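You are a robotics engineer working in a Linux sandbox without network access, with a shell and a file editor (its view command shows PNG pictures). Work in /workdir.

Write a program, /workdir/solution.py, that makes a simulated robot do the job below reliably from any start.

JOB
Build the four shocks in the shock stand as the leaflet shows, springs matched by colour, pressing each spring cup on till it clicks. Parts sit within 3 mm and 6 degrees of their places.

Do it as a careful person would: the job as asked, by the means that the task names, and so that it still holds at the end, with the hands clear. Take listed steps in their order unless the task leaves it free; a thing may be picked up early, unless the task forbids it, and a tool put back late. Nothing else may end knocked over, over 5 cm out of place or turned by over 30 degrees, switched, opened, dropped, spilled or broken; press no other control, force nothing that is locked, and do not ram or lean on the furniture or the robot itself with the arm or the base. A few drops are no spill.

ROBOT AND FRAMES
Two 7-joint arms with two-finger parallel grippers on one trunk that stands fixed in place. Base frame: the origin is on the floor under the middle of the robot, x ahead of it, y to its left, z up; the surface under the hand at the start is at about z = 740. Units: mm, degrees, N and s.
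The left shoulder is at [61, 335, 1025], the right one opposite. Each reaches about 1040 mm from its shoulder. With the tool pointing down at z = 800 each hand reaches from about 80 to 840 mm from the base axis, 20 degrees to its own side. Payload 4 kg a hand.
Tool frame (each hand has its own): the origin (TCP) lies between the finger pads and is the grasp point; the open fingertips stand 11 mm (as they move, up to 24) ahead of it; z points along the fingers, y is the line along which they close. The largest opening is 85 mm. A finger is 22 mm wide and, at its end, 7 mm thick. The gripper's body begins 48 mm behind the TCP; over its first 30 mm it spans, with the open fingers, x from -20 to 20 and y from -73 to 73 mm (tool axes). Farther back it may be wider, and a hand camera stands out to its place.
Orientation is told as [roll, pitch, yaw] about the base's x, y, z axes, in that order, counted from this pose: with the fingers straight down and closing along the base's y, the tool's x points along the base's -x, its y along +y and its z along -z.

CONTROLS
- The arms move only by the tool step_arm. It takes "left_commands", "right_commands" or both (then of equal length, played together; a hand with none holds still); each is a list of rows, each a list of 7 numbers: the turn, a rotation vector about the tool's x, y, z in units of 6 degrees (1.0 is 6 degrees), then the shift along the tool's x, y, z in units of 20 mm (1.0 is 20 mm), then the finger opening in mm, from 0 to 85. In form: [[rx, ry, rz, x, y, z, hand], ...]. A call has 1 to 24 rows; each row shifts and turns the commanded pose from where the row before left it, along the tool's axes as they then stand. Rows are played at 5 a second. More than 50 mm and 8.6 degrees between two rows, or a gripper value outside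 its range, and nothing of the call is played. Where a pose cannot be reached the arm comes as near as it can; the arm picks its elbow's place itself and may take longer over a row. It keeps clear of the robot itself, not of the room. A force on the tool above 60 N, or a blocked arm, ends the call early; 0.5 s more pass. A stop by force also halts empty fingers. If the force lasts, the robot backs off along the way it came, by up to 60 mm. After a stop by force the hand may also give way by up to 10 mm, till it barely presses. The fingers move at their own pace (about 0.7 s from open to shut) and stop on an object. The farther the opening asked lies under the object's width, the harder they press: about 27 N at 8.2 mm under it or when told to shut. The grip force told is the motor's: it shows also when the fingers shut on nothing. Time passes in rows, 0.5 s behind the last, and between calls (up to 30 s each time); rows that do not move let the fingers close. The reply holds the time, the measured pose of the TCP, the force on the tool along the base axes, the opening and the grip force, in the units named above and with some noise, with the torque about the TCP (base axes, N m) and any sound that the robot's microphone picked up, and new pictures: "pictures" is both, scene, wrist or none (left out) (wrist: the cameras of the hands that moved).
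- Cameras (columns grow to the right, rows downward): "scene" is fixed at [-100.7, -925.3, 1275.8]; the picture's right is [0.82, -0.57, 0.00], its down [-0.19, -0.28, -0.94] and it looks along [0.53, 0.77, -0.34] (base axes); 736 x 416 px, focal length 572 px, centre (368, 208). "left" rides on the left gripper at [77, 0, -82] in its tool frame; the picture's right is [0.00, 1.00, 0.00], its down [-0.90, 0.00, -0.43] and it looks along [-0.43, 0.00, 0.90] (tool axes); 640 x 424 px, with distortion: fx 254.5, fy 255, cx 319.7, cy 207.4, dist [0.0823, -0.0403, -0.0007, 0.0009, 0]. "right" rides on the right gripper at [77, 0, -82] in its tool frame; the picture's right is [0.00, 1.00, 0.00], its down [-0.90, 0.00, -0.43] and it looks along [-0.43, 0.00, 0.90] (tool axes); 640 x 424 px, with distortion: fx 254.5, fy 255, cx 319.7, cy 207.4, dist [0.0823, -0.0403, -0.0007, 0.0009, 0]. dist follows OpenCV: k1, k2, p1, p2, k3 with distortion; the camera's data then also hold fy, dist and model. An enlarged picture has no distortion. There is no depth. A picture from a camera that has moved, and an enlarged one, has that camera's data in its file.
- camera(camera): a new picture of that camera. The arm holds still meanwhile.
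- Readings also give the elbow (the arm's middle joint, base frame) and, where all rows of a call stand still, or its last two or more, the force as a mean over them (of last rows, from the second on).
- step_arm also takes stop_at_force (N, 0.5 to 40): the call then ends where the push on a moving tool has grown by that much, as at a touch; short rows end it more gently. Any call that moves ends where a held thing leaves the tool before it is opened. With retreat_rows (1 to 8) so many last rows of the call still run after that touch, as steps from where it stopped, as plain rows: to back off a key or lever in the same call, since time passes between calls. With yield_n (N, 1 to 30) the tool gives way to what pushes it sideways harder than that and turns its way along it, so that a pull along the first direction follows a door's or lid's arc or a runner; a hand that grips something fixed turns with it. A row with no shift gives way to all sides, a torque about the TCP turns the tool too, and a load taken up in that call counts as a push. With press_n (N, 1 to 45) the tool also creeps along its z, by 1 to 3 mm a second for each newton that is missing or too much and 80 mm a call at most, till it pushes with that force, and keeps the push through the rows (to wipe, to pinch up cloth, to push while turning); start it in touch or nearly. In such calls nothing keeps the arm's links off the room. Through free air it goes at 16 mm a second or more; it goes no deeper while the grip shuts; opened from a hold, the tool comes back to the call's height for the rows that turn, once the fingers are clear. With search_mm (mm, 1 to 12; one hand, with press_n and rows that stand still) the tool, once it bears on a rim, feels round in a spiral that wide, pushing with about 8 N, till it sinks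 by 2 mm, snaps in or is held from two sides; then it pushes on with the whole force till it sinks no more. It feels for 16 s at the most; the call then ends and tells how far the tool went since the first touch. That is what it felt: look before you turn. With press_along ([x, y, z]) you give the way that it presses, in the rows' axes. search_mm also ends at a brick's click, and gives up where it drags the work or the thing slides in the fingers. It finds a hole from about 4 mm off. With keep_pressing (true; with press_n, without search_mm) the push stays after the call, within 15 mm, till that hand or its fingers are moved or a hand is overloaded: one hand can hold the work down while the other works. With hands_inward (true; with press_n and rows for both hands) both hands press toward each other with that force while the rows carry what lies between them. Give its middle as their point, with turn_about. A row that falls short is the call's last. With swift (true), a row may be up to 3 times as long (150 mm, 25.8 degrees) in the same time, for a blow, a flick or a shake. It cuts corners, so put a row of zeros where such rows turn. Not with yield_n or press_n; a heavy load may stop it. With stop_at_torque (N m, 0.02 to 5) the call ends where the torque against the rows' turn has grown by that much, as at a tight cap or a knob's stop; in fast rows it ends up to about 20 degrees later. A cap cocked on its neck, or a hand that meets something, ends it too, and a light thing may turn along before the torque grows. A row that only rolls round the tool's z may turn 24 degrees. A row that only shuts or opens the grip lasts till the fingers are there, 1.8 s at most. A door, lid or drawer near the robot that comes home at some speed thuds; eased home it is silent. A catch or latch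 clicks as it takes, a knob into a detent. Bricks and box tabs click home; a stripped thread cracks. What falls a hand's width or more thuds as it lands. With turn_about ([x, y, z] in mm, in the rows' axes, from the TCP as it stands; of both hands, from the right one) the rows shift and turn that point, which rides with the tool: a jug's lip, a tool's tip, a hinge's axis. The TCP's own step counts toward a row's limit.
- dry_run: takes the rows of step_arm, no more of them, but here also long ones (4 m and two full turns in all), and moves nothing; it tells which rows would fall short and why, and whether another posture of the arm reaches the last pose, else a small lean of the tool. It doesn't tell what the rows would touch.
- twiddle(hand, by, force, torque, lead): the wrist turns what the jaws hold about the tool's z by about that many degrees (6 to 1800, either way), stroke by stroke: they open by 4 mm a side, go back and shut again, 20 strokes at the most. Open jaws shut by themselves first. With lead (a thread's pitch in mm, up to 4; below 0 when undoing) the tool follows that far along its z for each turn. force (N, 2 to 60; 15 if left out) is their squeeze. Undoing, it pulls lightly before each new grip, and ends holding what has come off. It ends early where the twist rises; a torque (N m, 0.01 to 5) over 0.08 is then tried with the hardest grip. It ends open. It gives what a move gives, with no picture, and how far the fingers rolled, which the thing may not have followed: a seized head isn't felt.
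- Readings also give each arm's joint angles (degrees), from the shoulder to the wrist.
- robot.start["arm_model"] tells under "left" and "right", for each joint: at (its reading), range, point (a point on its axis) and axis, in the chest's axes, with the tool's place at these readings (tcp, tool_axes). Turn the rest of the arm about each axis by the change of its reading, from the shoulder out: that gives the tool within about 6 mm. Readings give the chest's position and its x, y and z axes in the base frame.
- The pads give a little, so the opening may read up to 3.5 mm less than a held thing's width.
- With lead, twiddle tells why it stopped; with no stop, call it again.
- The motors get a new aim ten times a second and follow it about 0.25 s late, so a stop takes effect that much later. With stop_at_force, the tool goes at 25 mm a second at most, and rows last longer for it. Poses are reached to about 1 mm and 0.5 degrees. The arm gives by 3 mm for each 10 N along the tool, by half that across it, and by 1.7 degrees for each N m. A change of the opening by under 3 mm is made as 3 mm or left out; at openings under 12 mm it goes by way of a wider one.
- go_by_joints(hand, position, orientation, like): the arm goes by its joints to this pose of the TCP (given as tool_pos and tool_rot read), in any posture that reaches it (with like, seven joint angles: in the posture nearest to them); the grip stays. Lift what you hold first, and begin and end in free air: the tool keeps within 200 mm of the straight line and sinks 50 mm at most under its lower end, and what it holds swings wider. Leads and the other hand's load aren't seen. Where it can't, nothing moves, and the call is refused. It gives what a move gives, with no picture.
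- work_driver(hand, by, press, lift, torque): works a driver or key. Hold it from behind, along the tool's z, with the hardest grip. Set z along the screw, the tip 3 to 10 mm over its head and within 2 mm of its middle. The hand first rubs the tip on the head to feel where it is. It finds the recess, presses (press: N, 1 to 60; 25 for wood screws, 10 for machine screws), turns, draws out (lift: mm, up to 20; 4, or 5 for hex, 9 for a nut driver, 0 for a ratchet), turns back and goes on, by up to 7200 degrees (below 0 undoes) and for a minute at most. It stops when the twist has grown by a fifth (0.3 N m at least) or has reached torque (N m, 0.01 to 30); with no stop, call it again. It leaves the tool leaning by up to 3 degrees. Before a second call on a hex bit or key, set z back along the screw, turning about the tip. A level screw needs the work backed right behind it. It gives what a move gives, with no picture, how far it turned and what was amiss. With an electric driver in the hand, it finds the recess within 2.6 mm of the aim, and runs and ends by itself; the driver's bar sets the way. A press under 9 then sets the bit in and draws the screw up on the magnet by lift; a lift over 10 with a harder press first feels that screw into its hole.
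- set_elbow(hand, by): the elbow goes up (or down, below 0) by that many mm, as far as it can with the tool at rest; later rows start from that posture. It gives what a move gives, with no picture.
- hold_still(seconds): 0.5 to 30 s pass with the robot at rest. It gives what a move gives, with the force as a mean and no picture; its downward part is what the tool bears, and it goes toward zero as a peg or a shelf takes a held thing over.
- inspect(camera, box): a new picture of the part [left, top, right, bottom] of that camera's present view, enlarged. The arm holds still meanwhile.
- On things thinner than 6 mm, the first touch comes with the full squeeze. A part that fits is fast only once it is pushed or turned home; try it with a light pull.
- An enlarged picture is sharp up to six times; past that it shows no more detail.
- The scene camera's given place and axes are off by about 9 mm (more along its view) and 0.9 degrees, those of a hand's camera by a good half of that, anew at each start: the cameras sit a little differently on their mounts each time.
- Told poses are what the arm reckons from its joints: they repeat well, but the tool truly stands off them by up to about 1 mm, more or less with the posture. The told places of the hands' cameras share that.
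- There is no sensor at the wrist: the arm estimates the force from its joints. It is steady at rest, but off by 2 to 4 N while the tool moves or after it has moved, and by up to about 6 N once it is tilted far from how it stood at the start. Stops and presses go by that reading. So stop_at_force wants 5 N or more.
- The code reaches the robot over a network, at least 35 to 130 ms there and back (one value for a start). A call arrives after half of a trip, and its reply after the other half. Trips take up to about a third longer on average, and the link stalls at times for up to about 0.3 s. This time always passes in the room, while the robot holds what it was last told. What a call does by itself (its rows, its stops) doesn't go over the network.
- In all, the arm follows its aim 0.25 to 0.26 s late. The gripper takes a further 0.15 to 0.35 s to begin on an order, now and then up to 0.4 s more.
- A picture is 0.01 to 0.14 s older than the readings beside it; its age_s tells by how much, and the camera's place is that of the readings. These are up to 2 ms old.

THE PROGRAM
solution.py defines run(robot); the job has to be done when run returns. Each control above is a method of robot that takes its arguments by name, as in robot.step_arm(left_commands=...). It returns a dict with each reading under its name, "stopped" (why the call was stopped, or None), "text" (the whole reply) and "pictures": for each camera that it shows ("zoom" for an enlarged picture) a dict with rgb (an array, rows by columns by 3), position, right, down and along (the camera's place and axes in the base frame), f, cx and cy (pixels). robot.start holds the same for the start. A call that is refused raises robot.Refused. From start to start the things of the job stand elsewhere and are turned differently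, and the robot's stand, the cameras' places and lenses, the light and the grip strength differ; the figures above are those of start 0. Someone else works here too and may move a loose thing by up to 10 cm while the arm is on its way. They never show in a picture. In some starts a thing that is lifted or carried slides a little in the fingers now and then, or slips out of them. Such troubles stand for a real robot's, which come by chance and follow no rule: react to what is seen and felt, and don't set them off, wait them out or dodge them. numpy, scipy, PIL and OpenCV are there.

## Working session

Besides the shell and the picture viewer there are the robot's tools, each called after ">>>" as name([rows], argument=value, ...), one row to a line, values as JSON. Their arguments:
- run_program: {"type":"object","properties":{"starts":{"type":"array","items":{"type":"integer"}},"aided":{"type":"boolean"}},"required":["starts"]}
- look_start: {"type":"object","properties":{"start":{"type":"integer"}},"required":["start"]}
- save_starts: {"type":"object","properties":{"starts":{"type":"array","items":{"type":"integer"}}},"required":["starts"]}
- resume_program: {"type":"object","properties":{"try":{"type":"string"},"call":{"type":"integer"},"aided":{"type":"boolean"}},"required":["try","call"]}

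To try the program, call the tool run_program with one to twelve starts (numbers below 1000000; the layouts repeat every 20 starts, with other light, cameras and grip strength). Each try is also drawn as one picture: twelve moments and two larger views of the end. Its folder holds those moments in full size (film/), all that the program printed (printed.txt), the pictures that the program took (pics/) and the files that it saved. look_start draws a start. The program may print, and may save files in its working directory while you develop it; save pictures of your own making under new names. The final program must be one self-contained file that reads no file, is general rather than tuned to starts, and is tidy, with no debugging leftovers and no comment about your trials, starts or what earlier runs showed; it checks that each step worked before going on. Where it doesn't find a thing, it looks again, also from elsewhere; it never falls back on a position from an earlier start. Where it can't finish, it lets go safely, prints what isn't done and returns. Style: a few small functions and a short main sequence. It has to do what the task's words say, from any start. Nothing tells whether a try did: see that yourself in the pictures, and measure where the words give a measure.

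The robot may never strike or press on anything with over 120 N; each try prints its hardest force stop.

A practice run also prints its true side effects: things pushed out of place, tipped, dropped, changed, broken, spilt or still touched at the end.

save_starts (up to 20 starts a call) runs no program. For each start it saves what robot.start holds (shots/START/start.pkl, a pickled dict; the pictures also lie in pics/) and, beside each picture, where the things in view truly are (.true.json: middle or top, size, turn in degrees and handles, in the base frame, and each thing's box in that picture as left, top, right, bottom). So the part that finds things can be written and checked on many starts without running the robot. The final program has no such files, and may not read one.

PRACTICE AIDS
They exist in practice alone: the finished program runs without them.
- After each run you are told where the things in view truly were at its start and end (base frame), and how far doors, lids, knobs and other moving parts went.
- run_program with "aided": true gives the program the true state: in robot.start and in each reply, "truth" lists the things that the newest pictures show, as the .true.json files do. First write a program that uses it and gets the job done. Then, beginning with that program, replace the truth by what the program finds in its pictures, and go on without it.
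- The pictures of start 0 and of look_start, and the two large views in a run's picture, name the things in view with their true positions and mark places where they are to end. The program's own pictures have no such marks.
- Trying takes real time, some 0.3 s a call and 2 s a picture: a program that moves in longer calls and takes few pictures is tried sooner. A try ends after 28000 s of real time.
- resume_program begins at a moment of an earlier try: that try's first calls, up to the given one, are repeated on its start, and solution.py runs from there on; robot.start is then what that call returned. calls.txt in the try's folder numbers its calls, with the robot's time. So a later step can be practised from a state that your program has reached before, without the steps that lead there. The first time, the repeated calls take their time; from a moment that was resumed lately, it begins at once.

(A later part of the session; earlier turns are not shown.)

```bash
cd /workdir; python3 -c "
import json,pickle,numpy as np
for i in range(20):
    t=json.load(open(f'shots/{i}/pics/000_scene.true.json'))['things']
    pb=[x for x in t if x['name']=='peg board'][0]
    nb=[x for x in t if x['name']=='notched board'][0]
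    def loc(x,b):
        a=np.radians(b['yaw']);d=np.array(x['centre'])-b['centre']
        return (round(np.cos(a)*d[0]+np.sin(a)*d[1]),round(-np.sin(a)*d[0]+np.cos(a)*d[1]))
    print(i,'S',[(x['name'][0],loc(x,pb),x['centre'][2],x['tilt'])+((x['yaw'],x['centre'][:2]) if x['tilt'] else ()) for x in t if 'coil' in x['name']])
    print('   C',[(loc(x,pb),x['centre'][2],x['tilt'],x['yaw']) for x in t if 'cup' in x['name']])
    print('   A',[(x['name'][0],loc(x,nb),x['centre'][2],x['tilt'],x['yaw']-nb['yaw']) for x in t if 'absorber' in x['name']])
"
cat > solution.py <<'E'
import numpy as np
def run(robot):
    robot.inspect(camera='scene', box=[60,80,200,200])
    robot.inspect(camera='scene', box=[170,80,310,200])
    robot.inspect(camera='scene', box=[90,190,230,310])
    robot.inspect(camera='scene', box=[190,170,330,290])
    robot.inspect(camera='scene', box=[130,290,260,400])
    robot.inspect(camera='scene', box=[310,170,480,300])
    robot.inspect(camera='left', box=[350,60,560,230])
    robot.inspect(camera='left', box=[110,60,320,200])
    robot.inspect(camera='left', box=[230,230,430,400])
    robot.inspect(camera='right', box=[220,60,480,240])
E
```

```text
0 S [('l', (-89, 41), 782.0, 0), ('s', (-34, 53), 773.0, 0), ('s', (23, 30), 773.0, 0), ('l', (69, 30), 782.0, 0)]
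   C [((-69, -30), 752.0, 0, -88.0), ((-23, -29), 752.0, 0, -88.0), ((16, -57), 752.0, 0, -176.0), ((69, -30), 752.0, 0, -88.0)]
   A [('s', (-70, -10), 764.0, 90, 180.0), ('l', (-23, -1), 764.0, 90, 180.0), ('l', (23, -2), 764.0, 90, 180.0), ('s', (68, -11), 764.0, 90, 180.0)]
1 S [('l', (-69, 30), 782.0, 0), ('s', (-23, 30), 773.0, 0), ('s', (23, 30), 773.0, 0), ('l', (139, 50), 752.0, 90, -1.0, [570.0, -359.0])]
   C [((-92, -52), 752.0, 0, -139.0), ((-23, -30), 752.0, 0, -90.0), ((23, -30), 752.0, 0, -90.0), ((69, -30), 752.0, 0, -90.0)]
   A [('s', (-69, -10), 764.0, 90, 180.0), ('l', (-23, 0), 764.0, 90, 180.0), ('l', (23, -1), 764.0, 90, 180.0), ('s', (70, -10), 764.0, 90, 180.0)]
2 S [('l', (-67, 51), 782.0, 0), ('s', (-23, 30), 773.0, 0), ('s', (23, 30), 773.0, 0), ('l', (69, 30), 782.0, 0)]
   C [((-69, -30), 752.0, 0, -90.0), ((-23, -30), 752.0, 0, -90.0), ((23, -30), 752.0, 0, -90.0), ((69, -30), 752.0, 0, -90.0)]
   A [('s', (-69, -10), 764.0, 90, 180.0), ('l', (-23, -1), 764.0, 90, 180.0), ('l', (24, -1), 764.0, 90, 180.0), ('s', (69, -10), 764.0, 90, 180.0)]
3 S [('l', (-69, 29), 782.0, 0), ('s', (-23, 29), 773.0, 0), ('s', (23, 29), 773.0, 0), ('l', (67, 103), 752.0, 90, 83.0, [614.0, -346.0])]
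   C [((-86, -61), 752.0, 0, 23.0), ((-23, -30), 752.0, 0, -100.0), ((24, -30), 752.0, 0, -100.0), ((69, -30), 752.0, 0, -100.0)]
   A [('s', (-69, -11), 764.0, 90, 180.0), ('l', (-23, -1), 764.0, 90, 180.0), ('l', (23, -1), 764.0, 90, 180.0), ('s', (70, -9), 764.0, 90, 180.0)]
4 S [('l', (-69, 30), 782.0, 0), ('s', (-22, 30), 773.0, 0), ('s', (28, 61), 773.0, 0), ('l', (71, 53), 782.0, 0)]
   C [((-79, -68), 750.0, 31, -145.0), ((-50, -12), 752.0, 0, 121.0), ((20, -55), 752.0, 0, 143.0), ((70, -30), 752.0, 0, -96.0)]
   A [('s', (-68, -11), 764.0, 90, 180.0), ('l', (-23, -1), 764.0, 90, 180.0), ('l', (23, -1), 764.0, 90, 180.0), ('s', (69, -10), 764.0, 90, 180.0)]
5 S [('l', (-69, 30), 782.0, 0), ('s', (-23, 30), 773.0, 0), ('s', (23, 30), 773.0, 0), ('l', (69, 30), 782.0, 0)]
   C [((-86, -14), 752.0, 0, -99.0), ((-23, -30), 752.0, 0, -90.0), ((23, -30), 752.0, 0, -90.0), ((69, -30), 752.0, 0, -90.0)]
   A [('s', (-69, -11), 764.0, 90, 180.0), ('l', (-22, -1), 764.0, 90, 180.0), ('l', (23, -1), 764.0, 90, 180.0), ('s', (69, -10), 764.0, 90, 180.0)]
6 S [('l', (-72, -14), 782.0, 0), ('s', (-23, 30), 773.0, 0), ('s', (23, 56), 773.0, 0), ('l', (75, 99), 752.0, 90, 88.0, [619.0, -195.0])]
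   C [((-104, -63), 749.0, 23, -5.0), ((-23, -30), 752.0, 0, -90.0), ((23, -30), 752.0, 0, -90.0), ((69, -30), 752.0, 0, -90.0)]
   A [('s', (-69, -10), 764.0, 90, 180.0), ('l', (-23, 0), 764.0, 90, 180.0), ('l', (23, -1), 764.0, 90, 180.0), ('s', (70, -10), 764.0, 90, 180.0)]
7 S [('l', (-132, 71), 752.0, 90, -26.0, [501.0, -139.0]), ('s', (-23, 30), 773.0, 0), ('s', (24, 29), 773.0, 0), ('l', (70, 30), 782.0, 0)]
   C [((-69, -30), 752.0, 0, -93.0), ((-28, -52), 752.0, 0, -93.0), ((23, -31), 752.0, 0, -93.0), ((69, -30), 752.0, 0, -93.0)]
   A [('s', (-70, -10), 764.0, 90, 180.0), ('l', (-23, -1), 764.0, 90, 180.0), ('l', (23, -1), 764.0, 90, 180.0), ('s', (69, -10), 764.0, 90, 180.0)]
8 S [('l', (-79, 106), 752.0, 90, 87.0, [576.0, -241.0]), ('s', (-23, 30), 773.0, 0), ('s', (23, 30), 773.0, 0), ('l', (69, 30), 782.0, 0)]
   C [((-80, -60), 752.0, 0, 83.0), ((-23, -30), 752.0, 0, -90.0), ((21, -58), 752.0, 0, -55.0), ((69, -30), 752.0, 0, -90.0)]
   A [('s', (-69, -10), 764.0, 90, 180.0), ('l', (-24, 0), 764.0, 90, 180.0), ('l', (23, 0), 764.0, 90, 180.0), ('s', (69, -10), 764.0, 90, 180.0)]
9 S [('l', (-136, 51), 752.0, 90, -179.0, [521.0, -84.0]), ('s', (-44, 42), 773.0, 0), ('s', (23, 30), 773.0, 0), ('l', (69, 30), 782.0, 0)]
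   C [((-70, -70), 750.0, 23, 37.0), ((-23, -30), 752.0, 0, -90.0), ((23, -30), 752.0, 0, -90.0), ((69, -30), 752.0, 0, -90.0)]
   A [('s', (-68, -10), 764.0, 90, 180.0), ('l', (-23, -1), 764.0, 90, 180.0), ('l', (23, -2), 764.0, 90, 180.0), ('s', (70, -10), 764.0, 90, 180.0)]
10 S [('l', (-66, 98), 752.0, 90, 91.0, [618.0, -204.0]), ('s', (-23, 30), 773.0, 0), ('s', (23, 30), 773.0, 0), ('l', (139, 20), 752.0, 90, -4.0, [540.0, -409.0])]
   C [((-59, -71), 749.0, 23, -93.0), ((-23, -30), 752.0, 0, -90.0), ((23, -30), 752.0, 0, -90.0), ((69, -30), 752.0, 0, -90.0)]
   A [('s', (-69, -10), 764.0, 90, 180.0), ('l', (-22, -1), 764.0, 90, 180.0), ('l', (23, -1), 764.0, 90, 180.0), ('s', (69, -10), 764.0, 90, 180.0)]
11 S [('l', (-139, 9), 752.0, 90, 175.0, [446.0, -137.0]), ('s', (-24, 29), 773.0, 0), ('s', (22, 30), 773.0, 0), ('l', (50, 104), 752.0, 90, -90.0, [524.0, -334.0])]
   C [((-70, -31), 752.0, 0, -95.0), ((-23, -30), 752.0, 0, -95.0), ((23, -30), 752.0, 0, -95.0), ((69, -30), 752.0, 0, -95.0)]
   A [('s', (-69, -11), 764.0, 90, 180.0), ('l', (-23, -1), 764.0, 90, 180.0), ('l', (23, -1), 764.0, 90, 180.0), ('s', (69, -9), 764.0, 90, 180.0)]
12 S [('l', (-144, 19), 752.0, 90, -1.0, [508.0, 20.0]), ('s', (-22, 30), 773.0, 0), ('s', (18, 55), 773.0, 0), ('l', (78, 106), 752.0, 90, 80.0, [571.0, -210.0])]
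   C [((-96, -62), 750.0, 26, -177.0), ((-22, -30), 752.0, 0, -96.0), ((23, -30), 752.0, 0, -96.0), ((70, -30), 752.0, 0, -96.0)]
   A [('s', (-68, -11), 764.0, 90, 180.0), ('l', (-22, -1), 764.0, 90, 180.0), ('l', (23, -1), 764.0, 90, 180.0), ('s', (69, -10), 764.0, 90, 180.0)]
13 S [('l', (-69, 30), 782.0, 0), ('s', (-23, 30), 773.0, 0), ('s', (23, 30), 773.0, 0), ('l', (62, 104), 752.0, 90, -89.0, [574.0, -282.0])]
   C [((-40, -72), 748.0, 9, -156.0), ((-23, -30), 752.0, 0, -90.0), ((25, -14), 752.0, 0, 4.0), ((69, -30), 752.0, 0, -90.0)]
   A [('s', (-70, -9), 764.0, 90, 180.0), ('l', (-23, -1), 764.0, 90, 180.0), ('l', (22, -1), 764.0, 90, 180.0), ('s', (68, -11), 764.0, 90, 180.0)]
14 S [('l', (-95, 30), 782.0, 0), ('s', (-42, 18), 773.0, 0), ('s', (6, 15), 773.0, 0), ('l', (78, 52), 782.0, 0)]
   C [((-69, -30), 752.0, 0, -96.0), ((-26, -58), 752.0, 0, 169.0), ((23, -30), 752.0, 0, -96.0), ((68, -29), 752.0, 0, -96.0)]
   A [('s', (-69, -9), 764.0, 90, 180.0), ('l', (-24, -1), 764.0, 90, 180.0), ('l', (23, -1), 764.0, 90, 180.0), ('s', (68, -10), 764.0, 90, 180.0)]
15 S [('l', (-127, 119), 752.0, 90, 169.0, [660.0, -29.0]), ('s', (-23, 30), 773.0, 0), ('s', (23, 30), 773.0, 0), ('l', (69, 30), 782.0, 0)]
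   C [((-85, -147), 746.0, 0, 96.0), ((-34, -12), 752.0, 0, 92.0), ((8, -57), 752.0, 0, 127.0), ((69, -30), 752.0, 0, -95.0)]
   A [('s', (-69, -9), 764.0, 90, 180.0), ('l', (-23, 0), 764.0, 90, 180.0), ('l', (23, -1), 764.0, 90, 180.0), ('s', (69, -10), 764.0, 90, 180.0)]
16 S [('l', (-78, 104), 752.0, 90, 91.0, [624.0, -92.0]), ('s', (-23, 30), 773.0, 0), ('s', (23, 30), 773.0, 0), ('l', (69, 30), 782.0, 0)]
   C [((-90, 14), 752.0, 0, -13.0), ((-56, -61), 752.0, 0, 74.0), ((-3, -28), 752.0, 0, -75.0), ((69, -30), 752.0, 0, -90.0)]
   A [('s', (-69, -10), 764.0, 90, 180.0), ('l', (-24, -1), 764.0, 90, 180.0), ('l', (23, -1), 764.0, 90, 180.0), ('s', (68, -11), 764.0, 90, 180.0)]
17 S [('l', (-90, 21), 782.0, 0), ('s', (-23, 30), 773.0, 0), ('s', (23, 30), 773.0, 0), ('l', (133, 50), 752.0, 90, -19.0, [436.0, -292.0])]
   C [((-69, -29), 752.0, 0, -109.0), ((-23, -29), 752.0, 0, -109.0), ((21, -12), 752.0, 0, 116.0), ((69, -29), 752.0, 0, -109.0)]
   A [('s', (-69, -10), 764.0, 90, 180.0), ('l', (-23, -1), 764.0, 90, 180.0), ('l', (23, -1), 764.0, 90, 180.0), ('s', (69, -10), 764.0, 90, 180.0)]
18 S [('l', (-90, 36), 782.0, 0), ('s', (-23, 30), 773.0, 0), ('s', (30, 52), 773.0, 0), ('l', (155, 23), 752.0, 90, 180.0, [543.0, -425.0])]
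   C [((-69, -30), 752.0, 0, -90.0), ((-23, -30), 752.0, 0, -90.0), ((23, -30), 752.0, 0, -90.0), ((69, -30), 752.0, 0, -90.0)]
   A [('s', (-69, -10), 764.0, 90, 180.0), ('l', (-23, -2), 764.0, 90, 180.0), ('l', (22, -1), 764.0, 90, 180.0), ('s', (69, -10), 764.0, 90, 180.0)]
19 S [('l', (-143, 54), 752.0, 90, -14.0, [530.0, -81.0]), ('s', (-24, 30), 773.0, 0), ('s', (22, 30), 773.0, 0), ('l', (68, 54), 782.0, 0)]
   C [((-69, -31), 752.0, 0, -93.0), ((-23, -30), 752.0, 0, -93.0), ((23, -30), 752.0, 0, -93.0), ((69, -29), 752.0, 0, -93.0)]
   A [('s', (-70, -9), 764.0, 90, 180.0), ('l', (-24, 0), 764.0, 90, 180.0), ('l', (23, -1), 764.0, 90, 180.0), ('s', (69, -10), 764.0, 90, 180.0)]
```

>>> run_program(starts=[2], aided=true)

```text
start 2: the program ran to its end; ended at 1 s after 10 calls; force stops 0; side effects: none; picture: runs/002_start2/film.png
truly, at the start (base frame, mm): shock stand middle [493.0, 53.0, 757.0], turned -101.0 degrees; short shock absorber middle [522.0, 406.0, 764.0], turned 80.0 degrees; long shock absorber middle [523.0, 359.0, 764.0], turned 80.0 degrees; long shock absorber middle [515.0, 313.0, 764.0], turned 80.0 degrees; short shock absorber middle [498.0, 270.0, 764.0], turned 80.0 degrees; long coil spring middle [571.0, -103.0, 782.0], turned 70.0 degrees; short coil spring middle [550.0, -147.0, 773.0], turned -90.0 degrees; short coil spring middle [550.0, -193.0, 773.0], turned -90.0 degrees; long coil spring middle [550.0, -239.0, 782.0], turned -90.0 degrees; spring cup middle [490.0, -101.0, 752.0], turned -90.0 degrees; spring cup middle [490.0, -147.0, 752.0], turned -90.0 degrees; spring cup middle [490.0, -193.0, 752.0], turned -90.0 degrees; spring cup middle [490.0, -239.0, 752.0], turned -90.0 degrees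; peg board middle [520.0, -170.0, 751.0], turned -90.0 degrees; notched board middle [520.0, 336.0, 752.0], turned -100.0 degrees; leaflet middle [778.0, 112.0, 873.0], turned -82.0 degrees
truly, at the end (base frame, mm): shock stand middle [493.0, 53.0, 757.0], turned -101.0 degrees; short shock absorber middle [522.0, 406.0, 764.0], turned 80.0 degrees; long shock absorber middle [523.0, 359.0, 764.0], turned 80.0 degrees; long shock absorber middle [515.0, 313.0, 764.0], turned 80.0 degrees; short shock absorber middle [498.0, 270.0, 764.0], turned 80.0 degrees; long coil spring middle [571.0, -103.0, 782.0], turned 70.0 degrees; short coil spring middle [550.0, -147.0, 773.0], turned -90.0 degrees; short coil spring middle [550.0, -193.0, 773.0], turned -90.0 degrees; long coil spring middle [550.0, -239.0, 782.0], turned -90.0 degrees; spring cup middle [490.0, -101.0, 752.0], turned -90.0 degrees; spring cup middle [490.0, -147.0, 752.0], turned -90.0 degrees; spring cup middle [490.0, -193.0, 752.0], turned -90.0 degrees; spring cup middle [490.0, -239.0, 752.0], turned -90.0 degrees; peg board middle [520.0, -170.0, 751.0], turned -90.0 degrees; notched board middle [520.0, 336.0, 752.0], turned -100.0 degrees; leaflet middle [778.0, 112.0, 873.0], turned -82.0 degrees
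```

```bash
cd /workdir; ls -la runs/002_start2 runs/002_start2/*/; cat runs/002_start2/calls.txt; cat runs/002_start2/pics/001*.json | head -c 1500
cat > w/mont.py <<'E'
import sys,cv2,numpy as np
def mont(files,out,cols=2,w=None):
    ims=[cv2.imread(f) if isinstance(f,str) else f for f in files]
    if w: ims=[cv2.resize(i,(w,int(i.shape[0]*w/i.shape[1])),interpolation=cv2.INTER_AREA if w<i.shape[1] else cv2.INTER_CUBIC) for i in ims]
    H=max(i.shape[0] for i in ims);W=max(i.shape[1] for i in ims)
    rows=(len(ims)+cols-1)//cols
    m=np.zeros((rows*H,cols*W,3),np.uint8)
    for k,i in enumerate(ims):
        m[k//cols*H:k//cols*H+i.shape[0],k%cols*W:k%cols*W+i.shape[1]]=i
    cv2.imwrite(out,m)
if __name__=='__main__':
    mont(sys.argv[4:],sys.argv[1],int(sys.argv[2]),int(sys.argv[3]))
E
python3 w/mont.py w/a.png 2 0 $(ls runs/002_start2/pics/*zoom*.png | head -4); python3 w/mont.py w/b.png 2 0 $(ls runs/002_start2/pics/*zoom*.png | tail -6)
```

```text
runs/002_start2:
total 960
drwxr-xr-x 4 agent agent   4096 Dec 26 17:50 .
drwxr-xr-x 3 agent agent   4096 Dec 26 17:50 ..
-rw-r--r-- 1 agent agent    161 Jan  1  1970 calls.txt
drwxr-xr-x 2 agent agent   4096 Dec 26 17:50 film
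-rw-r--r-- 1 agent agent 957720 Jan  1  1970 film.png
drwxr-xr-x 2 agent agent   4096 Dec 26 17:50 pics
-rw-r--r-- 1 agent agent      0 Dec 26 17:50 printed.txt
-rw-r--r-- 1 agent agent    595 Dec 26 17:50 solution.py

runs/002_start2/film/:
total 3320
drwxr-xr-x 2 agent agent   4096 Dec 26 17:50 .
drwxr-xr-x 4 agent agent   4096 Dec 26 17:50 ..
-rw-r--r-- 1 agent agent 279226 Jan  1  1970 00_0s.png
-rw-r--r-- 1 agent agent 279226 Jan  1  1970 01_0s.png
-rw-r--r-- 1 agent agent 279226 Jan  1  1970 02_0s.png
-rw-r--r-- 1 agent agent 279226 Jan  1  1970 03_0s.png
-rw-r--r-- 1 agent agent 279226 Jan  1  1970 04_0s.png
-rw-r--r-- 1 agent agent 279226 Jan  1  1970 05_0s.png
-rw-r--r-- 1 agent agent 278923 Jan  1  1970 06_1s.png
-rw-r--r-- 1 agent agent 278923 Jan  1  1970 07_1s.png
-rw-r--r-- 1 agent agent 278923 Jan  1  1970 08_1s.png
-rw-r--r-- 1 agent agent 278923 Jan  1  1970 09_1s.png
-rw-r--r-- 1 agent agent 278923 Jan  1  1970 10_1s.png
-rw-r--r-- 1 agent agent 278923 Jan  1  1970 11_1s.png

runs/002_start2/pics/:
total 5392
drwxr-xr-x 2 agent agent   4096 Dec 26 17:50 .
drwxr-xr-x 4 agent agent   4096 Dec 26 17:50 ..
-rw-r--r-- 1 agent agent    272 Jan  1  1970 000_left.json
-rw-r--r-- 1 agent agent 434707 Jan  1  1970 000_left.png
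-rw-r--r-- 1 agent agent    271 Jan  1  1970 000_right.json
-rw-r--r-- 1 agent agent 385392 Jan  1  1970 000_right.png
-rw-r--r-- 1 agent agent    196 Jan  1  1970 000_scene.json
-rw-r--r-- 1 agent agent 432909 Jan  1  1970 000_scene.png
-rw-r--r-- 1 agent agent    198 Jan  1  1970 001_zoom.json
-rw-r--r-- 1 agent agent 385447 Jan  1  1970 001_zoom.png
-rw-r--r-- 1 agent agent    197 Jan  1  1970 002_zoom.json
-rw-r--r-- 1 agent agent 409214 Jan  1  1970 002_zoom.png
-rw-r--r-- 1 agent agent    197 Jan  1  1970 003_zoom.json
-rw-r--r-- 1 agent agent 431737 Jan  1  1970 003_zoom.png
-rw-r--r-- 1 agent agent    197 Jan  1  1970 004_zoom.json
-rw-r--r-- 1 agent agent 451179 Jan  1  1970 004_zoom.png
-rw-r--r-- 1 agent agent    199 Jan  1  1970 005_zoom.json
-rw-r--r-- 1 agent agent 421966 Jan  1  1970 005_zoom.png
-rw-r--r-- 1 agent agent    197 Jan  1  1970 006_zoom.json
-rw-r--r-- 1 agent agent 414180 Jan  1  1970 006_zoom.png
-rw-r--r-- 1 agent agent    193 Jan  1  1970 007_zoom.json
-rw-r--r-- 1 agent agent 419238 Jan  1  1970 007_zoom.png
-rw-r--r-- 1 agent agent    193 Jan  1  1970 008_zoom.json
-rw-r--r-- 1 agent agent 416837 Jan  1  1970 008_zoom.png
-rw-r--r-- 1 agent agent    193 Jan  1  1970 009_zoom.json
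-rw-r--r-- 1 agent agent 433362 Jan  1  1970 009_zoom.png
-rw-r--r-- 1 agent agent    192 Jan  1  1970 010_zoom.json
-rw-r--r-- 1 agent agent 389859 Jan  1  1970 010_zoom.png
1 0.1 s inspect
2 0.2 s inspect
3 0.2 s inspect
4 0.3 s inspect
5 0.4 s inspect
6 0.5 s inspect
7 0.6 s inspect
8 0.6 s inspect
9 0.7 s inspect
10 0.8 s inspect
{"position": [109.2, 809.9, 1059.5], "right": [-0.8917, -0.4527, 0.0], "down": [-0.1154, 0.2272, -0.967], "along": [0.4377, -0.8622, -0.2548], "f": 1981.1, "cx": 1193.1, "cy": 443.7, "age_s": 0.096}
```

View /workdir/w/a.png

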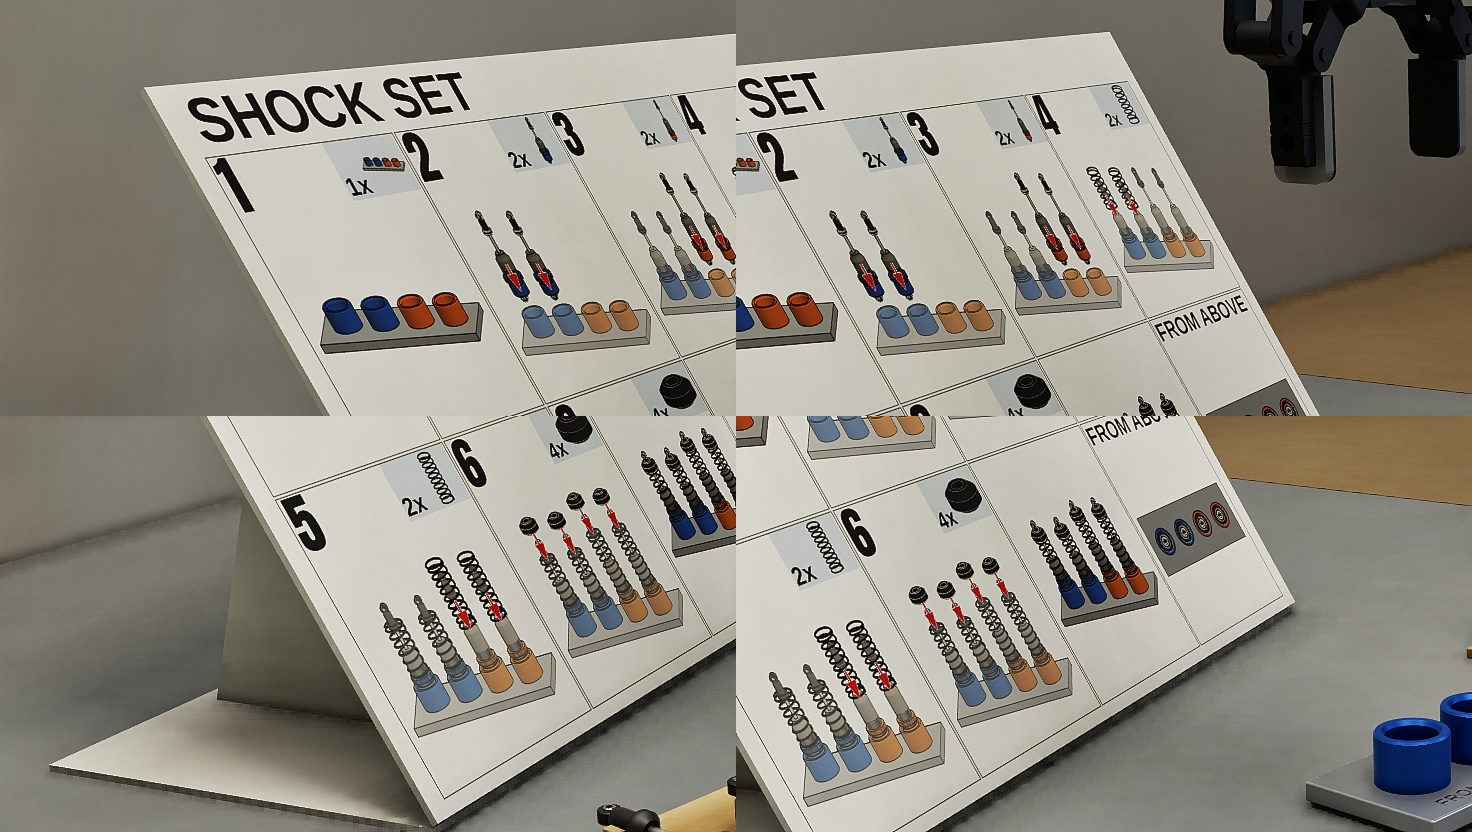

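View /workdir/w/b.png

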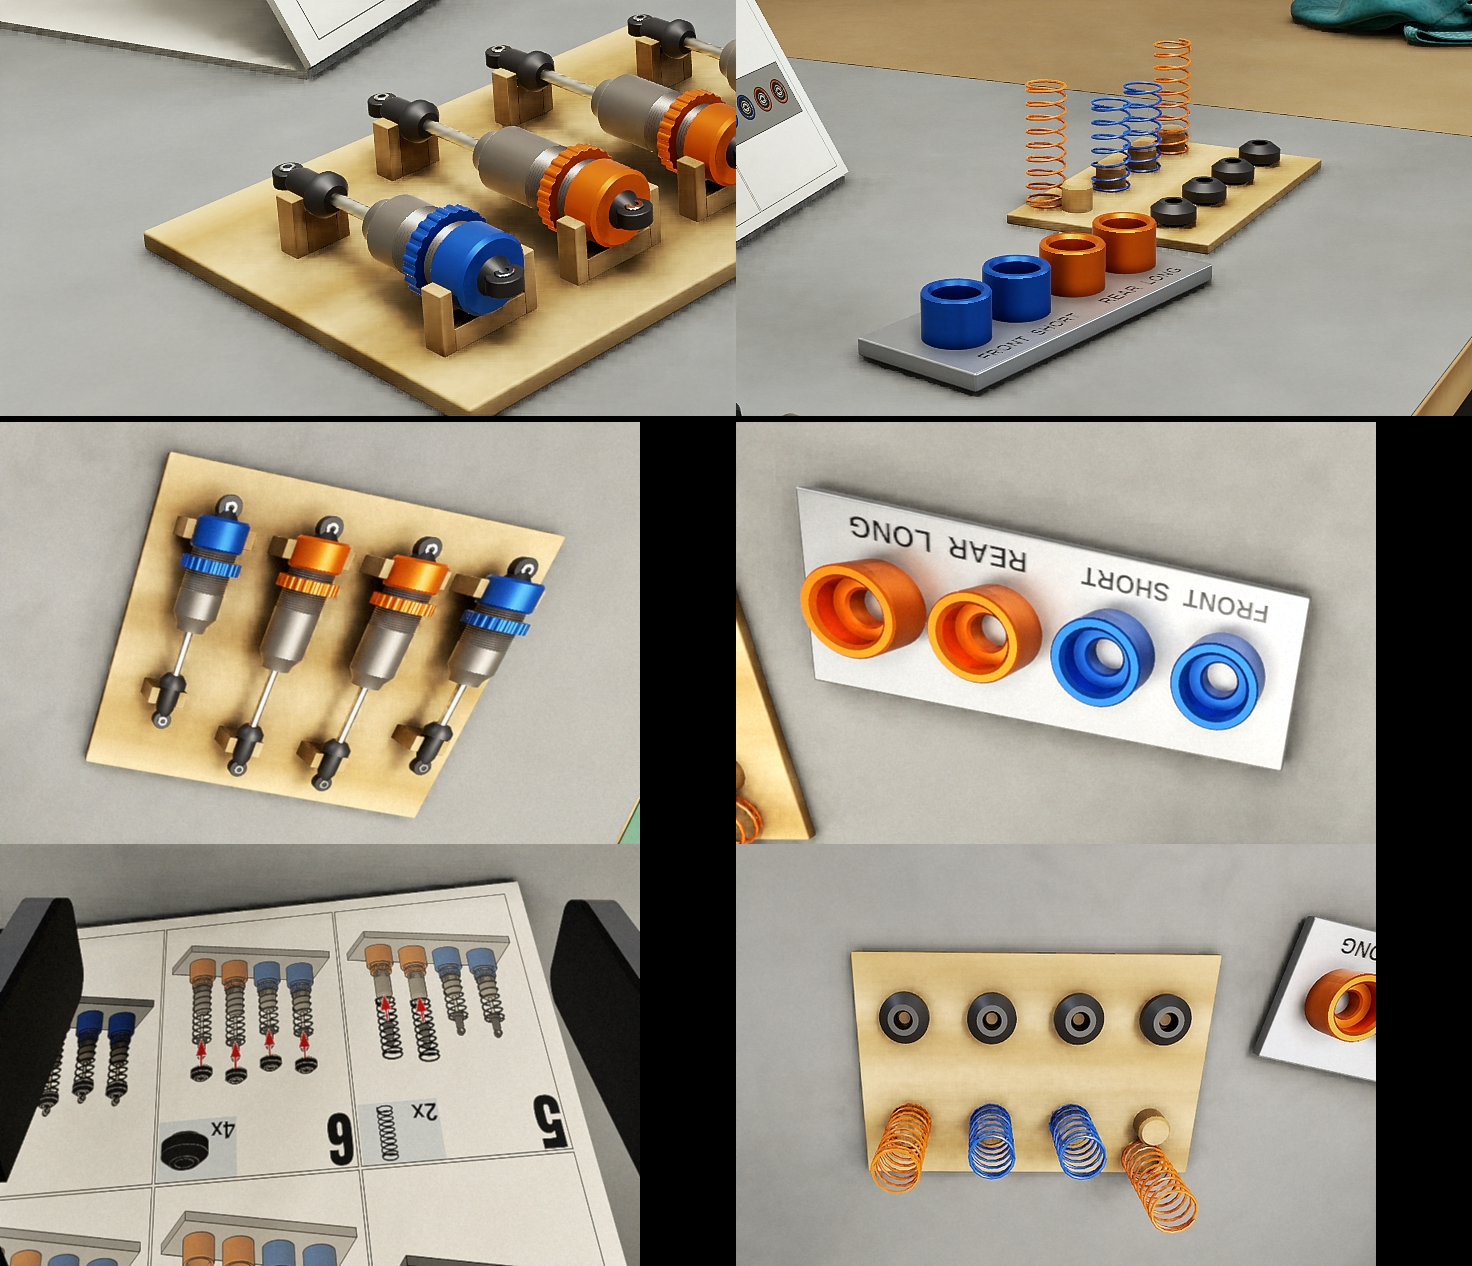

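```bash
cd /workdir; cat > w/exp_lib.py <<'E'
import numpy as np, cv2, pickle, time
from scipy.spatial.transform import Rotation as Rot
R0=np.diag([-1.,1,-1])
def ori(yaw=0,pitch=0,roll=0): return Rot.from_euler('xyz',[roll,pitch,yaw],degrees=True).as_matrix()@R0
class Arm:
    def __init__(s,robot,side):
        s.r=robot;s.side=side;s.read(robot.start);s.grip=85 if s.width>84 else max(0,s.width-9)
    def read(s,r):
        s.last=r
        s.p=np.array(r[s.side+'_tool_pos'],float);a=r[s.side+'_tool_rot'];s.R=ori(a[2],a[1],a[0]);s.width=r[s.side+'_grip_width'];s.q=r[s.side+'_joint angles'];s.F=np.array(r[s.side+'_wrist_force'])
    def rows(s,p,R,step=35,turn=7):
        rv=Rot.from_matrix(s.R.T@R).as_rotvec();d=np.array(p,float)-s.p
        n=int(max(1,np.ceil(np.linalg.norm(d)/step),np.ceil(np.degrees(np.linalg.norm(rv))/turn)))
        return [list(np.degrees(rv)/n/6)+list((s.R@Rot.from_rotvec(rv*i/n).as_matrix()).T@d/n/20)+[s.grip] for i in range(n)]
    def play(s,rows,**k):
        for i in range(0,len(rows),24):
            r=s.r.step_arm(**{s.side+'_commands':[[float(x) for x in q] for q in rows[i:i+24]]},**k);s.read(r)
            if r['stopped']: print('STOP',r['stopped']);break
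        return r
    def go(s,p,R=None,step=35,turn=7,v=True,**k):
        R=s.R if R is None else R
        r=s.play(s.rows(p,R,step,turn),**k)
        if v: print(s.side,'t',r['time_s'],'to',np.round(p,1),'err',np.round(s.p-p,1),np.round(np.degrees(Rot.from_matrix(s.R@R.T).as_rotvec()),1),'q',s.q,'F',s.F,'w',s.width)
        return r
    def hand(s,w,n=2):
        s.grip=w;r=s.play([[0]*6+[w]]*n);print('grip',w,s.width,r[s.side+'_grasp_force'],s.F);return r
E
cat w/exp_lib.py > solution.py; cat >> solution.py <<'E'
def run(robot):
    print(robot.start.get('truth'))
    L=Arm(robot,'left');R=Arm(robot,'right');log=[]
    def shot(a,tgt,half,tag):
        r=robot.camera(camera=a.side);pc=r['pictures'][a.side];log.append((tag,a.side,a.p.copy(),a.R.copy(),pc))
        d=np.array(tgt)-pc['position'];z=d@pc['along'];u=pc['cx']+pc['f']*(d@pc['right'])/z;v=pc['cy']+pc['f']*(d@pc['down'])/z;h=half*pc['f']/z
        b=[int(max(0,u-h)),int(max(0,v-h*.66)),int(min(640,u+h)),int(min(424,v+h*.66))]
        r=robot.inspect(camera=a.side,box=b);log.append((tag+'z',a.side,a.p.copy(),a.R.copy(),r['pictures']['zoom']))
    def view(a,tgt,yaw,pitch,dist,half,tag):
        O=ori(yaw,pitch);a.go(np.array(tgt)-O@np.array([40,0,dist]),O);shot(a,tgt,half,tag)
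    S=[493,53,774]
    R.go([450,-330,1000],ori(0))
    print(R.last['text'])
    view(L,S,0,0,90,110,'st');view(L,S,90,0,90,110,'st');view(L,S,170,0,90,110,'st');view(L,S,90,0,200,110,'st');view(L,S,0,0,200,110,'st')
    view(L,S,0,-35,110,110,'st');view(L,S,-50,-35,110,110,'st');view(L,S,0,25,110,110,'st')
    L.go([490,300,950],ori(0))
    view(L,[515,313,764],80,0,60,75,'sh');view(L,[498,270,764],80,0,60,75,'sh');view(L,[520,336,764],0,0,110,110,'sh');view(L,[500,336,764],-10,25,80,110,'sh')
    L.go([450,330,1000],ori(0))
    view(R,S,0,0,90,110,'st');view(R,S,-90,0,90,110,'st');view(R,S,-170,0,90,110,'st');view(R,S,0,0,200,110,'st');view(R,S,0,-35,110,110,'st')
    R.go([490,-170,950],ori(0))
    view(R,[520,-170,760],0,0,130,130,'pb');view(R,[490,-147,752],0,0,90,35,'cup');view(R,[550,-193,775],0,-40,90,80,'sp');view(R,[550,-239,780],50,-45,70,70,'sp')
    view(R,[490,-239,752],50,-45,90,30,'cup')
    pickle.dump(log,open('log.pkl','wb'))
E
```

```text
(no output)
```

>>> run_program(starts=[2], aided=true)

```text
start 2: the program ran to its end; ended at 67 s after 71 calls; force stops 0; side effects: none; picture: runs/003_start2/film.png
truly, at the start (base frame, mm): shock stand middle [493.0, 53.0, 757.0], turned -101.0 degrees; short shock absorber middle [522.0, 406.0, 764.0], turned 80.0 degrees; long shock absorber middle [523.0, 359.0, 764.0], turned 80.0 degrees; long shock absorber middle [515.0, 313.0, 764.0], turned 80.0 degrees; short shock absorber middle [498.0, 270.0, 764.0], turned 80.0 degrees; long coil spring middle [571.0, -103.0, 782.0], turned 70.0 degrees; short coil spring middle [550.0, -147.0, 773.0], turned -90.0 degrees; short coil spring middle [550.0, -193.0, 773.0], turned -90.0 degrees; long coil spring middle [550.0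, -239.0, 782.0], turned -90.0 degrees; spring cup middle [490.0, -101.0, 752.0], turned -90.0 degrees; spring cup middle [490.0, -147.0, 752.0], turned -90.0 degrees; spring cup middle [490.0, -193.0, 752.0], turned -90.0 degrees; spring cup middle [490.0, -239.0, 752.0], turned -90.0 degrees; peg board middle [520.0, -170.0, 751.0], turned -90.0 degrees; notched board middle [520.0, 336.0, 752.0], turned -100.0 degrees; leaflet middle [778.0, 112.0, 873.0], turned -82.0 degrees
truly, at the end (base frame, mm): shock stand middle [493.0, 53.0, 757.0], turned -101.0 degrees; short shock absorber middle [522.0, 406.0, 764.0], turned 80.0 degrees; long shock absorber middle [523.0, 359.0, 764.0], turned 80.0 degrees; long shock absorber middle [515.0, 313.0, 764.0], turned 80.0 degrees; short shock absorber middle [498.0, 270.0, 764.0], turned 80.0 degrees; long coil spring middle [571.0, -103.0, 782.0], turned 70.0 degrees; short coil spring middle [550.0, -147.0, 773.0], turned -90.0 degrees; short coil spring middle [550.0, -193.0, 773.0], turned -90.0 degrees; long coil spring middle [550.0, -239.0, 782.0], turned -90.0 degrees; spring cup middle [490.0, -101.0, 752.0], turned -90.0 degrees; spring cup middle [490.0, -147.0, 752.0], turned -90.0 degrees; spring cup middle [490.0, -193.0, 752.0], turned -90.0 degrees; spring cup middle [490.0, -239.0, 752.0], turned -90.0 degrees; peg board middle [520.0, -170.0, 751.0], turned -90.0 degrees; notched board middle [520.0, 336.0, 752.0], turned -100.0 degrees; sensor plug middle [634.0, 585.0, 746.0], turned 90.0 degrees
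-18.6] F [ 0.6 -0.9  0.5] w 85.0
left t 26.8 to [490 300 950] err [ 0.8  0.9 -0.6] [-0.4  0.  -0.2] q [25.7, 23.7, 31.3, 98.4, 165.8, -61.8, 10.4] F [-0.6 -0.3 -1.4] w 85.0
left t 29.7 to [521.9 352.4 824. ] err [0.4 1.2 0. ] [0.4 0.2 0.2] q [26.4, 43.1, 46.1, 101.8, 142.0, -52.2, -43.7] F [-0.7 -0.6  1.4] w 85.0
left t 30.8 to [504.9 309.4 824. ] err [-0.1 -0.4  0.5] [-0.  -0.2  0.1] q [32.8, 41.2, 46.5, 105.7, 141.4, -50.0, -47.4] F [ 1.1  0.4 -0.9] w 85.0
left t 34.0 to [560. 336. 874.] err [ 1.1  0.4 -0.5] [-0.1  0.  -0.2] q [15.9, 37.4, 27.1, 90.6, 160.6, -56.8, 17.3] F [-0.6  0.3 -0.4] w 85.0
left t 35.6 to [569.  323.8 819.6] err [-0.6 -0.4  0. ] [-0.2 -0.1 -0.2] q [16.0, 60.9, 32.7, 59.8, 159.1, -89.9, 22.6] F [ 1.5 -1.1 -0.8] w 85.0
left t 37.7 to [ 450  330 1000] err [ 0.6 -1.2  0.8] [ 0.  -0.2  0.3] q [34.4, 16.2, 44.4, 100.4, 167.8, -68.2, 13.0] F [ 0.2 -0.5  0.6] w 85.0
right t 40.6 to [533.  53. 864.] err [-0.3 -0.5 -1.6] [-0.3  0.4 -0.1] q [21.4, 56.6, -42.1, 62.1, 35.6, 73.6, 120.3] F [-0.6 -0.7 -0.3] w 85.0
right t 44.1 to [493.  13. 864.] err [ 0.1 -0.2  0.7] [ 0.1  0.1 -0.1] q [26.2, 44.6, -22.1, 78.1, 17.5, 60.7, 38.8] F [ 0.5  0.3 -2.6] w 85.0
right t 47.2 to [453.6  46.1 864. ] err [ 0.7 -0.1 -0.3] [ 0.3 -0.2  0. ] q [42.7, 41.3, -1.4, 81.1, 1.1, 57.2, -34.4] F [ 2.1 -0.8 -2.2] w 85.0
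right t 53.5 to [533.  53. 974.] err [-0.9  0.2 -0.9] [-0.4 -0.1 -0.1] q [24.2, 50.2, -40.6, 51.4, 30.4, 87.0, 125.1] F [-1.6  0.7 -1.2] w 85.0
right t 55.4 to [462.7  53.  887. ] err [0.6 0.3 0.6] [0.1 0.3 0.2] q [51.0, 34.5, -11.9, 103.7, 62.6, 41.5, 71.7] F [-1.3 -0.3 -1.1] w 85.0
right t 57.7 to [ 490 -170  950] err [-1.1  0.1 -0.2] [ 0.1 -0.1  0. ] q [-10.1, 33.6, -48.6, 91.4, 26.8, 67.2, 135.8] F [-1.2  0.5 -3.1] w 85.0
right t 58.9 to [ 560. -170.  890.] err [ 0.3 -0.3 -0.2] [0.  0.1 0. ] q [-6.2, 45.1, -43.7, 82.1, 32.4, 65.9, 137.6] F [-0.2 -1.1 -1.2] w 85.0
right t 60.0 to [ 530. -147.  842.] err [0.8 0.3 0.2] [-0.1 -0.2 -0. ] q [-2.9, 46.3, -41.6, 90.0, 35.0, 57.2, 130.6] F [ 0.1 -1.  -2. ] w 85.0
right t 62.9 to [ 522.8 -193.   869.7] err [-0.8 -0.2  0.4] [-0.1  0.2 -0.2] q [16.1, 27.4, -14.8, 132.5, 123.0, 28.8, 34.4] F [-2.9 -2.  -1.7] w 85.0
right t 65.3 to [ 536.4 -255.3  857.8] err [ 0.7  0.5 -0.8] [ 0.2 -0.2  0.2] q [-53.5, 51.6, -57.1, 123.7, 176.5, -1.0, 71.3] F [-2.8 -2.2 -1.5] w 85.0
right t 66.8 to [ 467.3 -266.1  843.9] err [-0.1 -0.5  0.6] [-0.1  0.1 -0.1] q [-61.7, 53.0, -60.0, 135.3, 165.4, 6.1, 87.1] F [-3.1 -1.  -0.5] w 85.0
```

```bash
cd /workdir; ls runs/*; cut -c1-260 runs/003*/printed.txt
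```

```text
runs/002_start2:
calls.txt
film
film.png
pics
printed.txt
solution.py

runs/003_start2:
calls.txt
film
film.png
log.pkl
pics
printed.txt
solution.py
[{'name': 'shock stand', 'centre': [493.0, 53.0, 757.0], 'size': [190.0, 72.0, 34.0], 'yaw': -101.0, 'tilt': 0, 'foot_top_z': [740.0, 774.0]}, {'name': 'short shock absorber', 'centre': [522.0, 406.0, 764.0], 'size': [26.0, 26.0, 108.0], 'yaw': 80.0, 'tilt': 9
right t 1.6 to [ 450 -330 1000] err [-0.2  0.1 -0.3] [ 0.1 -0.2  0.1] q [-42.4, 23.7, -59.1, 98.2, 21.4, 70.2, 158.3] F [ 0.2  0.6 -1.8] w 85.0
time_s: 1.6
left_tool_pos: [512.8, 180.1, 985.4]
left_tool_rot: [0.0, -0.1, 0.1]
left_wrist_force: [-0.1, -0.3, 0.2]
left_wrist_torque: [0.16, -0.05, -0.08]
left_grip_width: 85.0
left_grasp_force: 0.2
left_joint angles: [-9.6, 33.0, -46.4, 83.6, 24.3, 73.7, 141.0]
left_elbow: [280.9, 375.1, 1380.0]
right_tool_pos: [449.8, -329.9, 999.7]
right_tool_rot: [0.1, -0.2, 0.1]
right_wrist_force: [0.2, 0.6, -1.8]
right_wrist_torque: [0.22, 0.16, -0.2]
right_grip_width: 85.0
right_grasp_force: 0.1
right_joint angles: [-42.4, 23.7, -59.1, 98.2, 21.4, 70.2, 158.3]
right_elbow: [176.1, -447.0, 1412.0]
right joints allow a turn about the tool's z of: [360.0, -60.0]
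chest position: [0.1, 0.2, 1024.6]
chest axes: [[1.0, 0.0, 0.0], [0.0, 1.0, 0.0], [0.0, 0.0, 1.0]]
left t 3.4 to [533.  53. 864.] err [ 0.5 -0.3 -0.6] [0.1 0.  0.1] q [9.7, 48.5, -39.5, 78.6, 32.0, 64.3, 126.4] F [-1.9 -1.1  0.2] w 85.0
left t 6.7 to [493.  93. 864.] err [0.1 0.4 0.1] [-0.1  0.1 -0. ] q [17.1, 37.3, -18.0, 91.7, 13.3, 53.2, 50.3] F [-0.2 -1.2 -1.1] w 85.0
left t 9.8 to [453.6  59.9 864. ] err [-0.2 -0.   0. ] [-0.3 -0.   0.1] q [36.1, 33.7, 3.0, 96.0, -2.5, 50.0, -22.1] F [ 0.   0.6 -1.6] w 85.0
left t 12.9 to [493.  93. 974.] err [-0.4 -1.   0.7] [ 0.3 -0.2 -0.3] q [17.8, 29.7, -17.8, 81.9, 9.6, 69.9, 53.6] F [-0.6 -0.4  0. ] w 85.0
left t 16.4 to [533.  53. 974.] err [ 0.3  0.7 -1.3] [-0.1  0.1  0.3] q [10.9, 41.0, -38.4, 68.9, 24.5, 78.0, 132.4] F [-0.9 -0.1 -0.2] w 85.0
left t 18.6 to [462.7  53.  887. ] err [-0.1 -0.2  1.1] [-0.1  0.1  0. ] q [51.2, 25.8, 0.8, 120.5, 70.7, 27.5, 66.4] F [0.5 0.5 0.2] w 85.0
left t 21.1 to [473.5  76.2 887. ] err [-0.   0.1 -0.1] [-0.1  0.1 -0.1] q [-6.3, 28.1, -36.5, 126.0, 148.2, 1.2, 59.9] F [-0.5  0.5 -0.1] w 85.0
left t 24.2 to [575.7  53.  856.8] err [-0.6 -1.1  0.2] [ 0.2 -0.2  0. ] q [27.8, 68.6, 20.3, 29.6, 153.5, -107.1, -18.6] F [ 0.6 -0.9  0.5] w 85.0
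left t 26.8 to [490 300 950] err [ 0.8  0.9 -0.6] [-0.4  0.  -0.2] q [25.7, 23.7, 31.3, 98.4, 165.8, -61.8, 10.4] F [-0.6 -0.3 -1.4] w 85.0
left t 29.7 to [521.9 352.4 824. ] err [0.4 1.2 0. ] [0.4 0.2 0.2] q [26.4, 43.1, 46.1, 101.8, 142.0, -52.2, -43.7] F [-0.7 -0.6  1.4] w 85.0
left t 30.8 to [504.9 309.4 824. ] err [-0.1 -0.4  0.5] [-0.  -0.2  0.1] q [32.8, 41.2, 46.5, 105.7, 141.4, -50.0, -47.4] F [ 1.1  0.4 -0.9] w 85.0
left t 34.0 to [560. 336. 874.] err [ 1.1  0.4 -0.5] [-0.1  0.  -0.2] q [15.9, 37.4, 27.1, 90.6, 160.6, -56.8, 17.3] F [-0.6  0.3 -0.4] w 85.0
left t 35.6 to [569.  323.8 819.6] err [-0.6 -0.4  0. ] [-0.2 -0.1 -0.2] q [16.0, 60.9, 32.7, 59.8, 159.1, -89.9, 22.6] F [ 1.5 -1.1 -0.8] w 85.0
left t 37.7 to [ 450  330 1000] err [ 0.6 -1.2  0.8] [ 0.  -0.2  0.3] q [34.4, 16.2, 44.4, 100.4, 167.8, -68.2, 13.0] F [ 0.2 -0.5  0.6] w 85.0
right t 40.6 to [533.  53. 864.] err [-0.3 -0.5 -1.6] [-0.3  0.4 -0.1] q [21.4, 56.6, -42.1, 62.1, 35.6, 73.6, 120.3] F [-0.6 -0.7 -0.3] w 85.0
right t 44.1 to [493.  13. 864.] err [ 0.1 -0.2  0.7] [ 0.1  0.1 -0.1] q [26.2, 44.6, -22.1, 78.1, 17.5, 60.7, 38.8] F [ 0.5  0.3 -2.6] w 85.0
right t 47.2 to [453.6  46.1 864. ] err [ 0.7 -0.1 -0.3] [ 0.3 -0.2  0. ] q [42.7, 41.3, -1.4, 81.1, 1.1, 57.2, -34.4] F [ 2.1 -0.8 -2.2] w 85.0
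right t 53.5 to [533.  53. 974.] err [-0.9  0.2 -0.9] [-0.4 -0.1 -0.1] q [24.2, 50.2, -40.6, 51.4, 30.4, 87.0, 125.1] F [-1.6  0.7 -1.2] w 85.0
right t 55.4 to [462.7  53.  887. ] err [0.6 0.3 0.6] [0.1 0.3 0.2] q [51.0, 34.5, -11.9, 103.7, 62.6, 41.5, 71.7] F [-1.3 -0.3 -1.1] w 85.0
right t 57.7 to [ 490 -170  950] err [-1.1  0.1 -0.2] [ 0.1 -0.1  0. ] q [-10.1, 33.6, -48.6, 91.4, 26.8, 67.2, 135.8] F [-1.2  0.5 -3.1] w 85.0
right t 58.9 to [ 560. -170.  890.] err [ 0.3 -0.3 -0.2] [0.  0.1 0. ] q [-6.2, 45.1, -43.7, 82.1, 32.4, 65.9, 137.6] F [-0.2 -1.1 -1.2] w 85.0
right t 60.0 to [ 530. -147.  842.] err [0.8 0.3 0.2] [-0.1 -0.2 -0. ] q [-2.9, 46.3, -41.6, 90.0, 35.0, 57.2, 130.6] F [ 0.1 -1.  -2. ] w 85.0
right t 62.9 to [ 522.8 -193.   869.7] err [-0.8 -0.2  0.4] [-0.1  0.2 -0.2] q [16.1, 27.4, -14.8, 132.5, 123.0, 28.8, 34.4] F [-2.9 -2.  -1.7] w 85.0
right t 65.3 to [ 536.4 -255.3  857.8] err [ 0.7  0.5 -0.8] [ 0.2 -0.2  0.2] q [-53.5, 51.6, -57.1, 123.7, 176.5, -1.0, 71.3] F [-2.8 -2.2 -1.5] w 85.0
right t 66.8 to [ 467.3 -266.1  843.9] err [-0.1 -0.5  0.6] [-0.1  0.1 -0.1] q [-61.7, 53.0, -60.0, 135.3, 165.4, 6.1, 87.1] F [-3.1 -1.  -0.5] w 85.0
```

```bash
cd /workdir; python3 -c "
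import pickle,sys;sys.path.insert(0,'w');from mont import mont
L=pickle.load(open('runs/003_start2/log.pkl','rb'))
print([(i,l[0]) for i,l in enumerate(L)])
print({k:v for k,v in L[1][4].items() if k!='rgb'})
mont([L[i][4]['rgb'][:,:,::-1] for i in (1,11,17,19,37,39,41,43,0)],'w/a.png',3)
"
```

```text
[(0, 'st'), (1, 'stz'), (2, 'st'), (3, 'stz'), (4, 'st'), (5, 'stz'), (6, 'st'), (7, 'stz'), (8, 'st'), (9, 'stz'), (10, 'st'), (11, 'stz'), (12, 'st'), (13, 'stz'), (14, 'st'), (15, 'stz'), (16, 'sh'), (17, 'shz'), (18, 'sh'), (19, 'shz'), (20, 'sh'), (21, 'shz'), (22, 'sh'), (23, 'shz'), (24, 'st'), (25, 'stz'), (26, 'st'), (27, 'stz'), (28, 'st'), (29, 'stz'), (30, 'st'), (31, 'stz'), (32, 'st'), (33, 'stz'), (34, 'pb'), (35, 'pbz'), (36, 'cup'), (37, 'cupz'), (38, 'sp'), (39, 'spz'), (40, 'sp'), (41, 'spz'), (42, 'cup'), (43, 'cupz')]
{'position': array([456.2,  52.1, 944.5]), 'right': array([-0.0024,  1.    ,  0.0016]), 'down': array([0.9022, 0.0014, 0.4313]), 'along': array([ 0.4313,  0.0025, -0.9022]), 'f': 505.4, 'cx': 319.8, 'cy': 328.2, 'age_s': 0.067}
```

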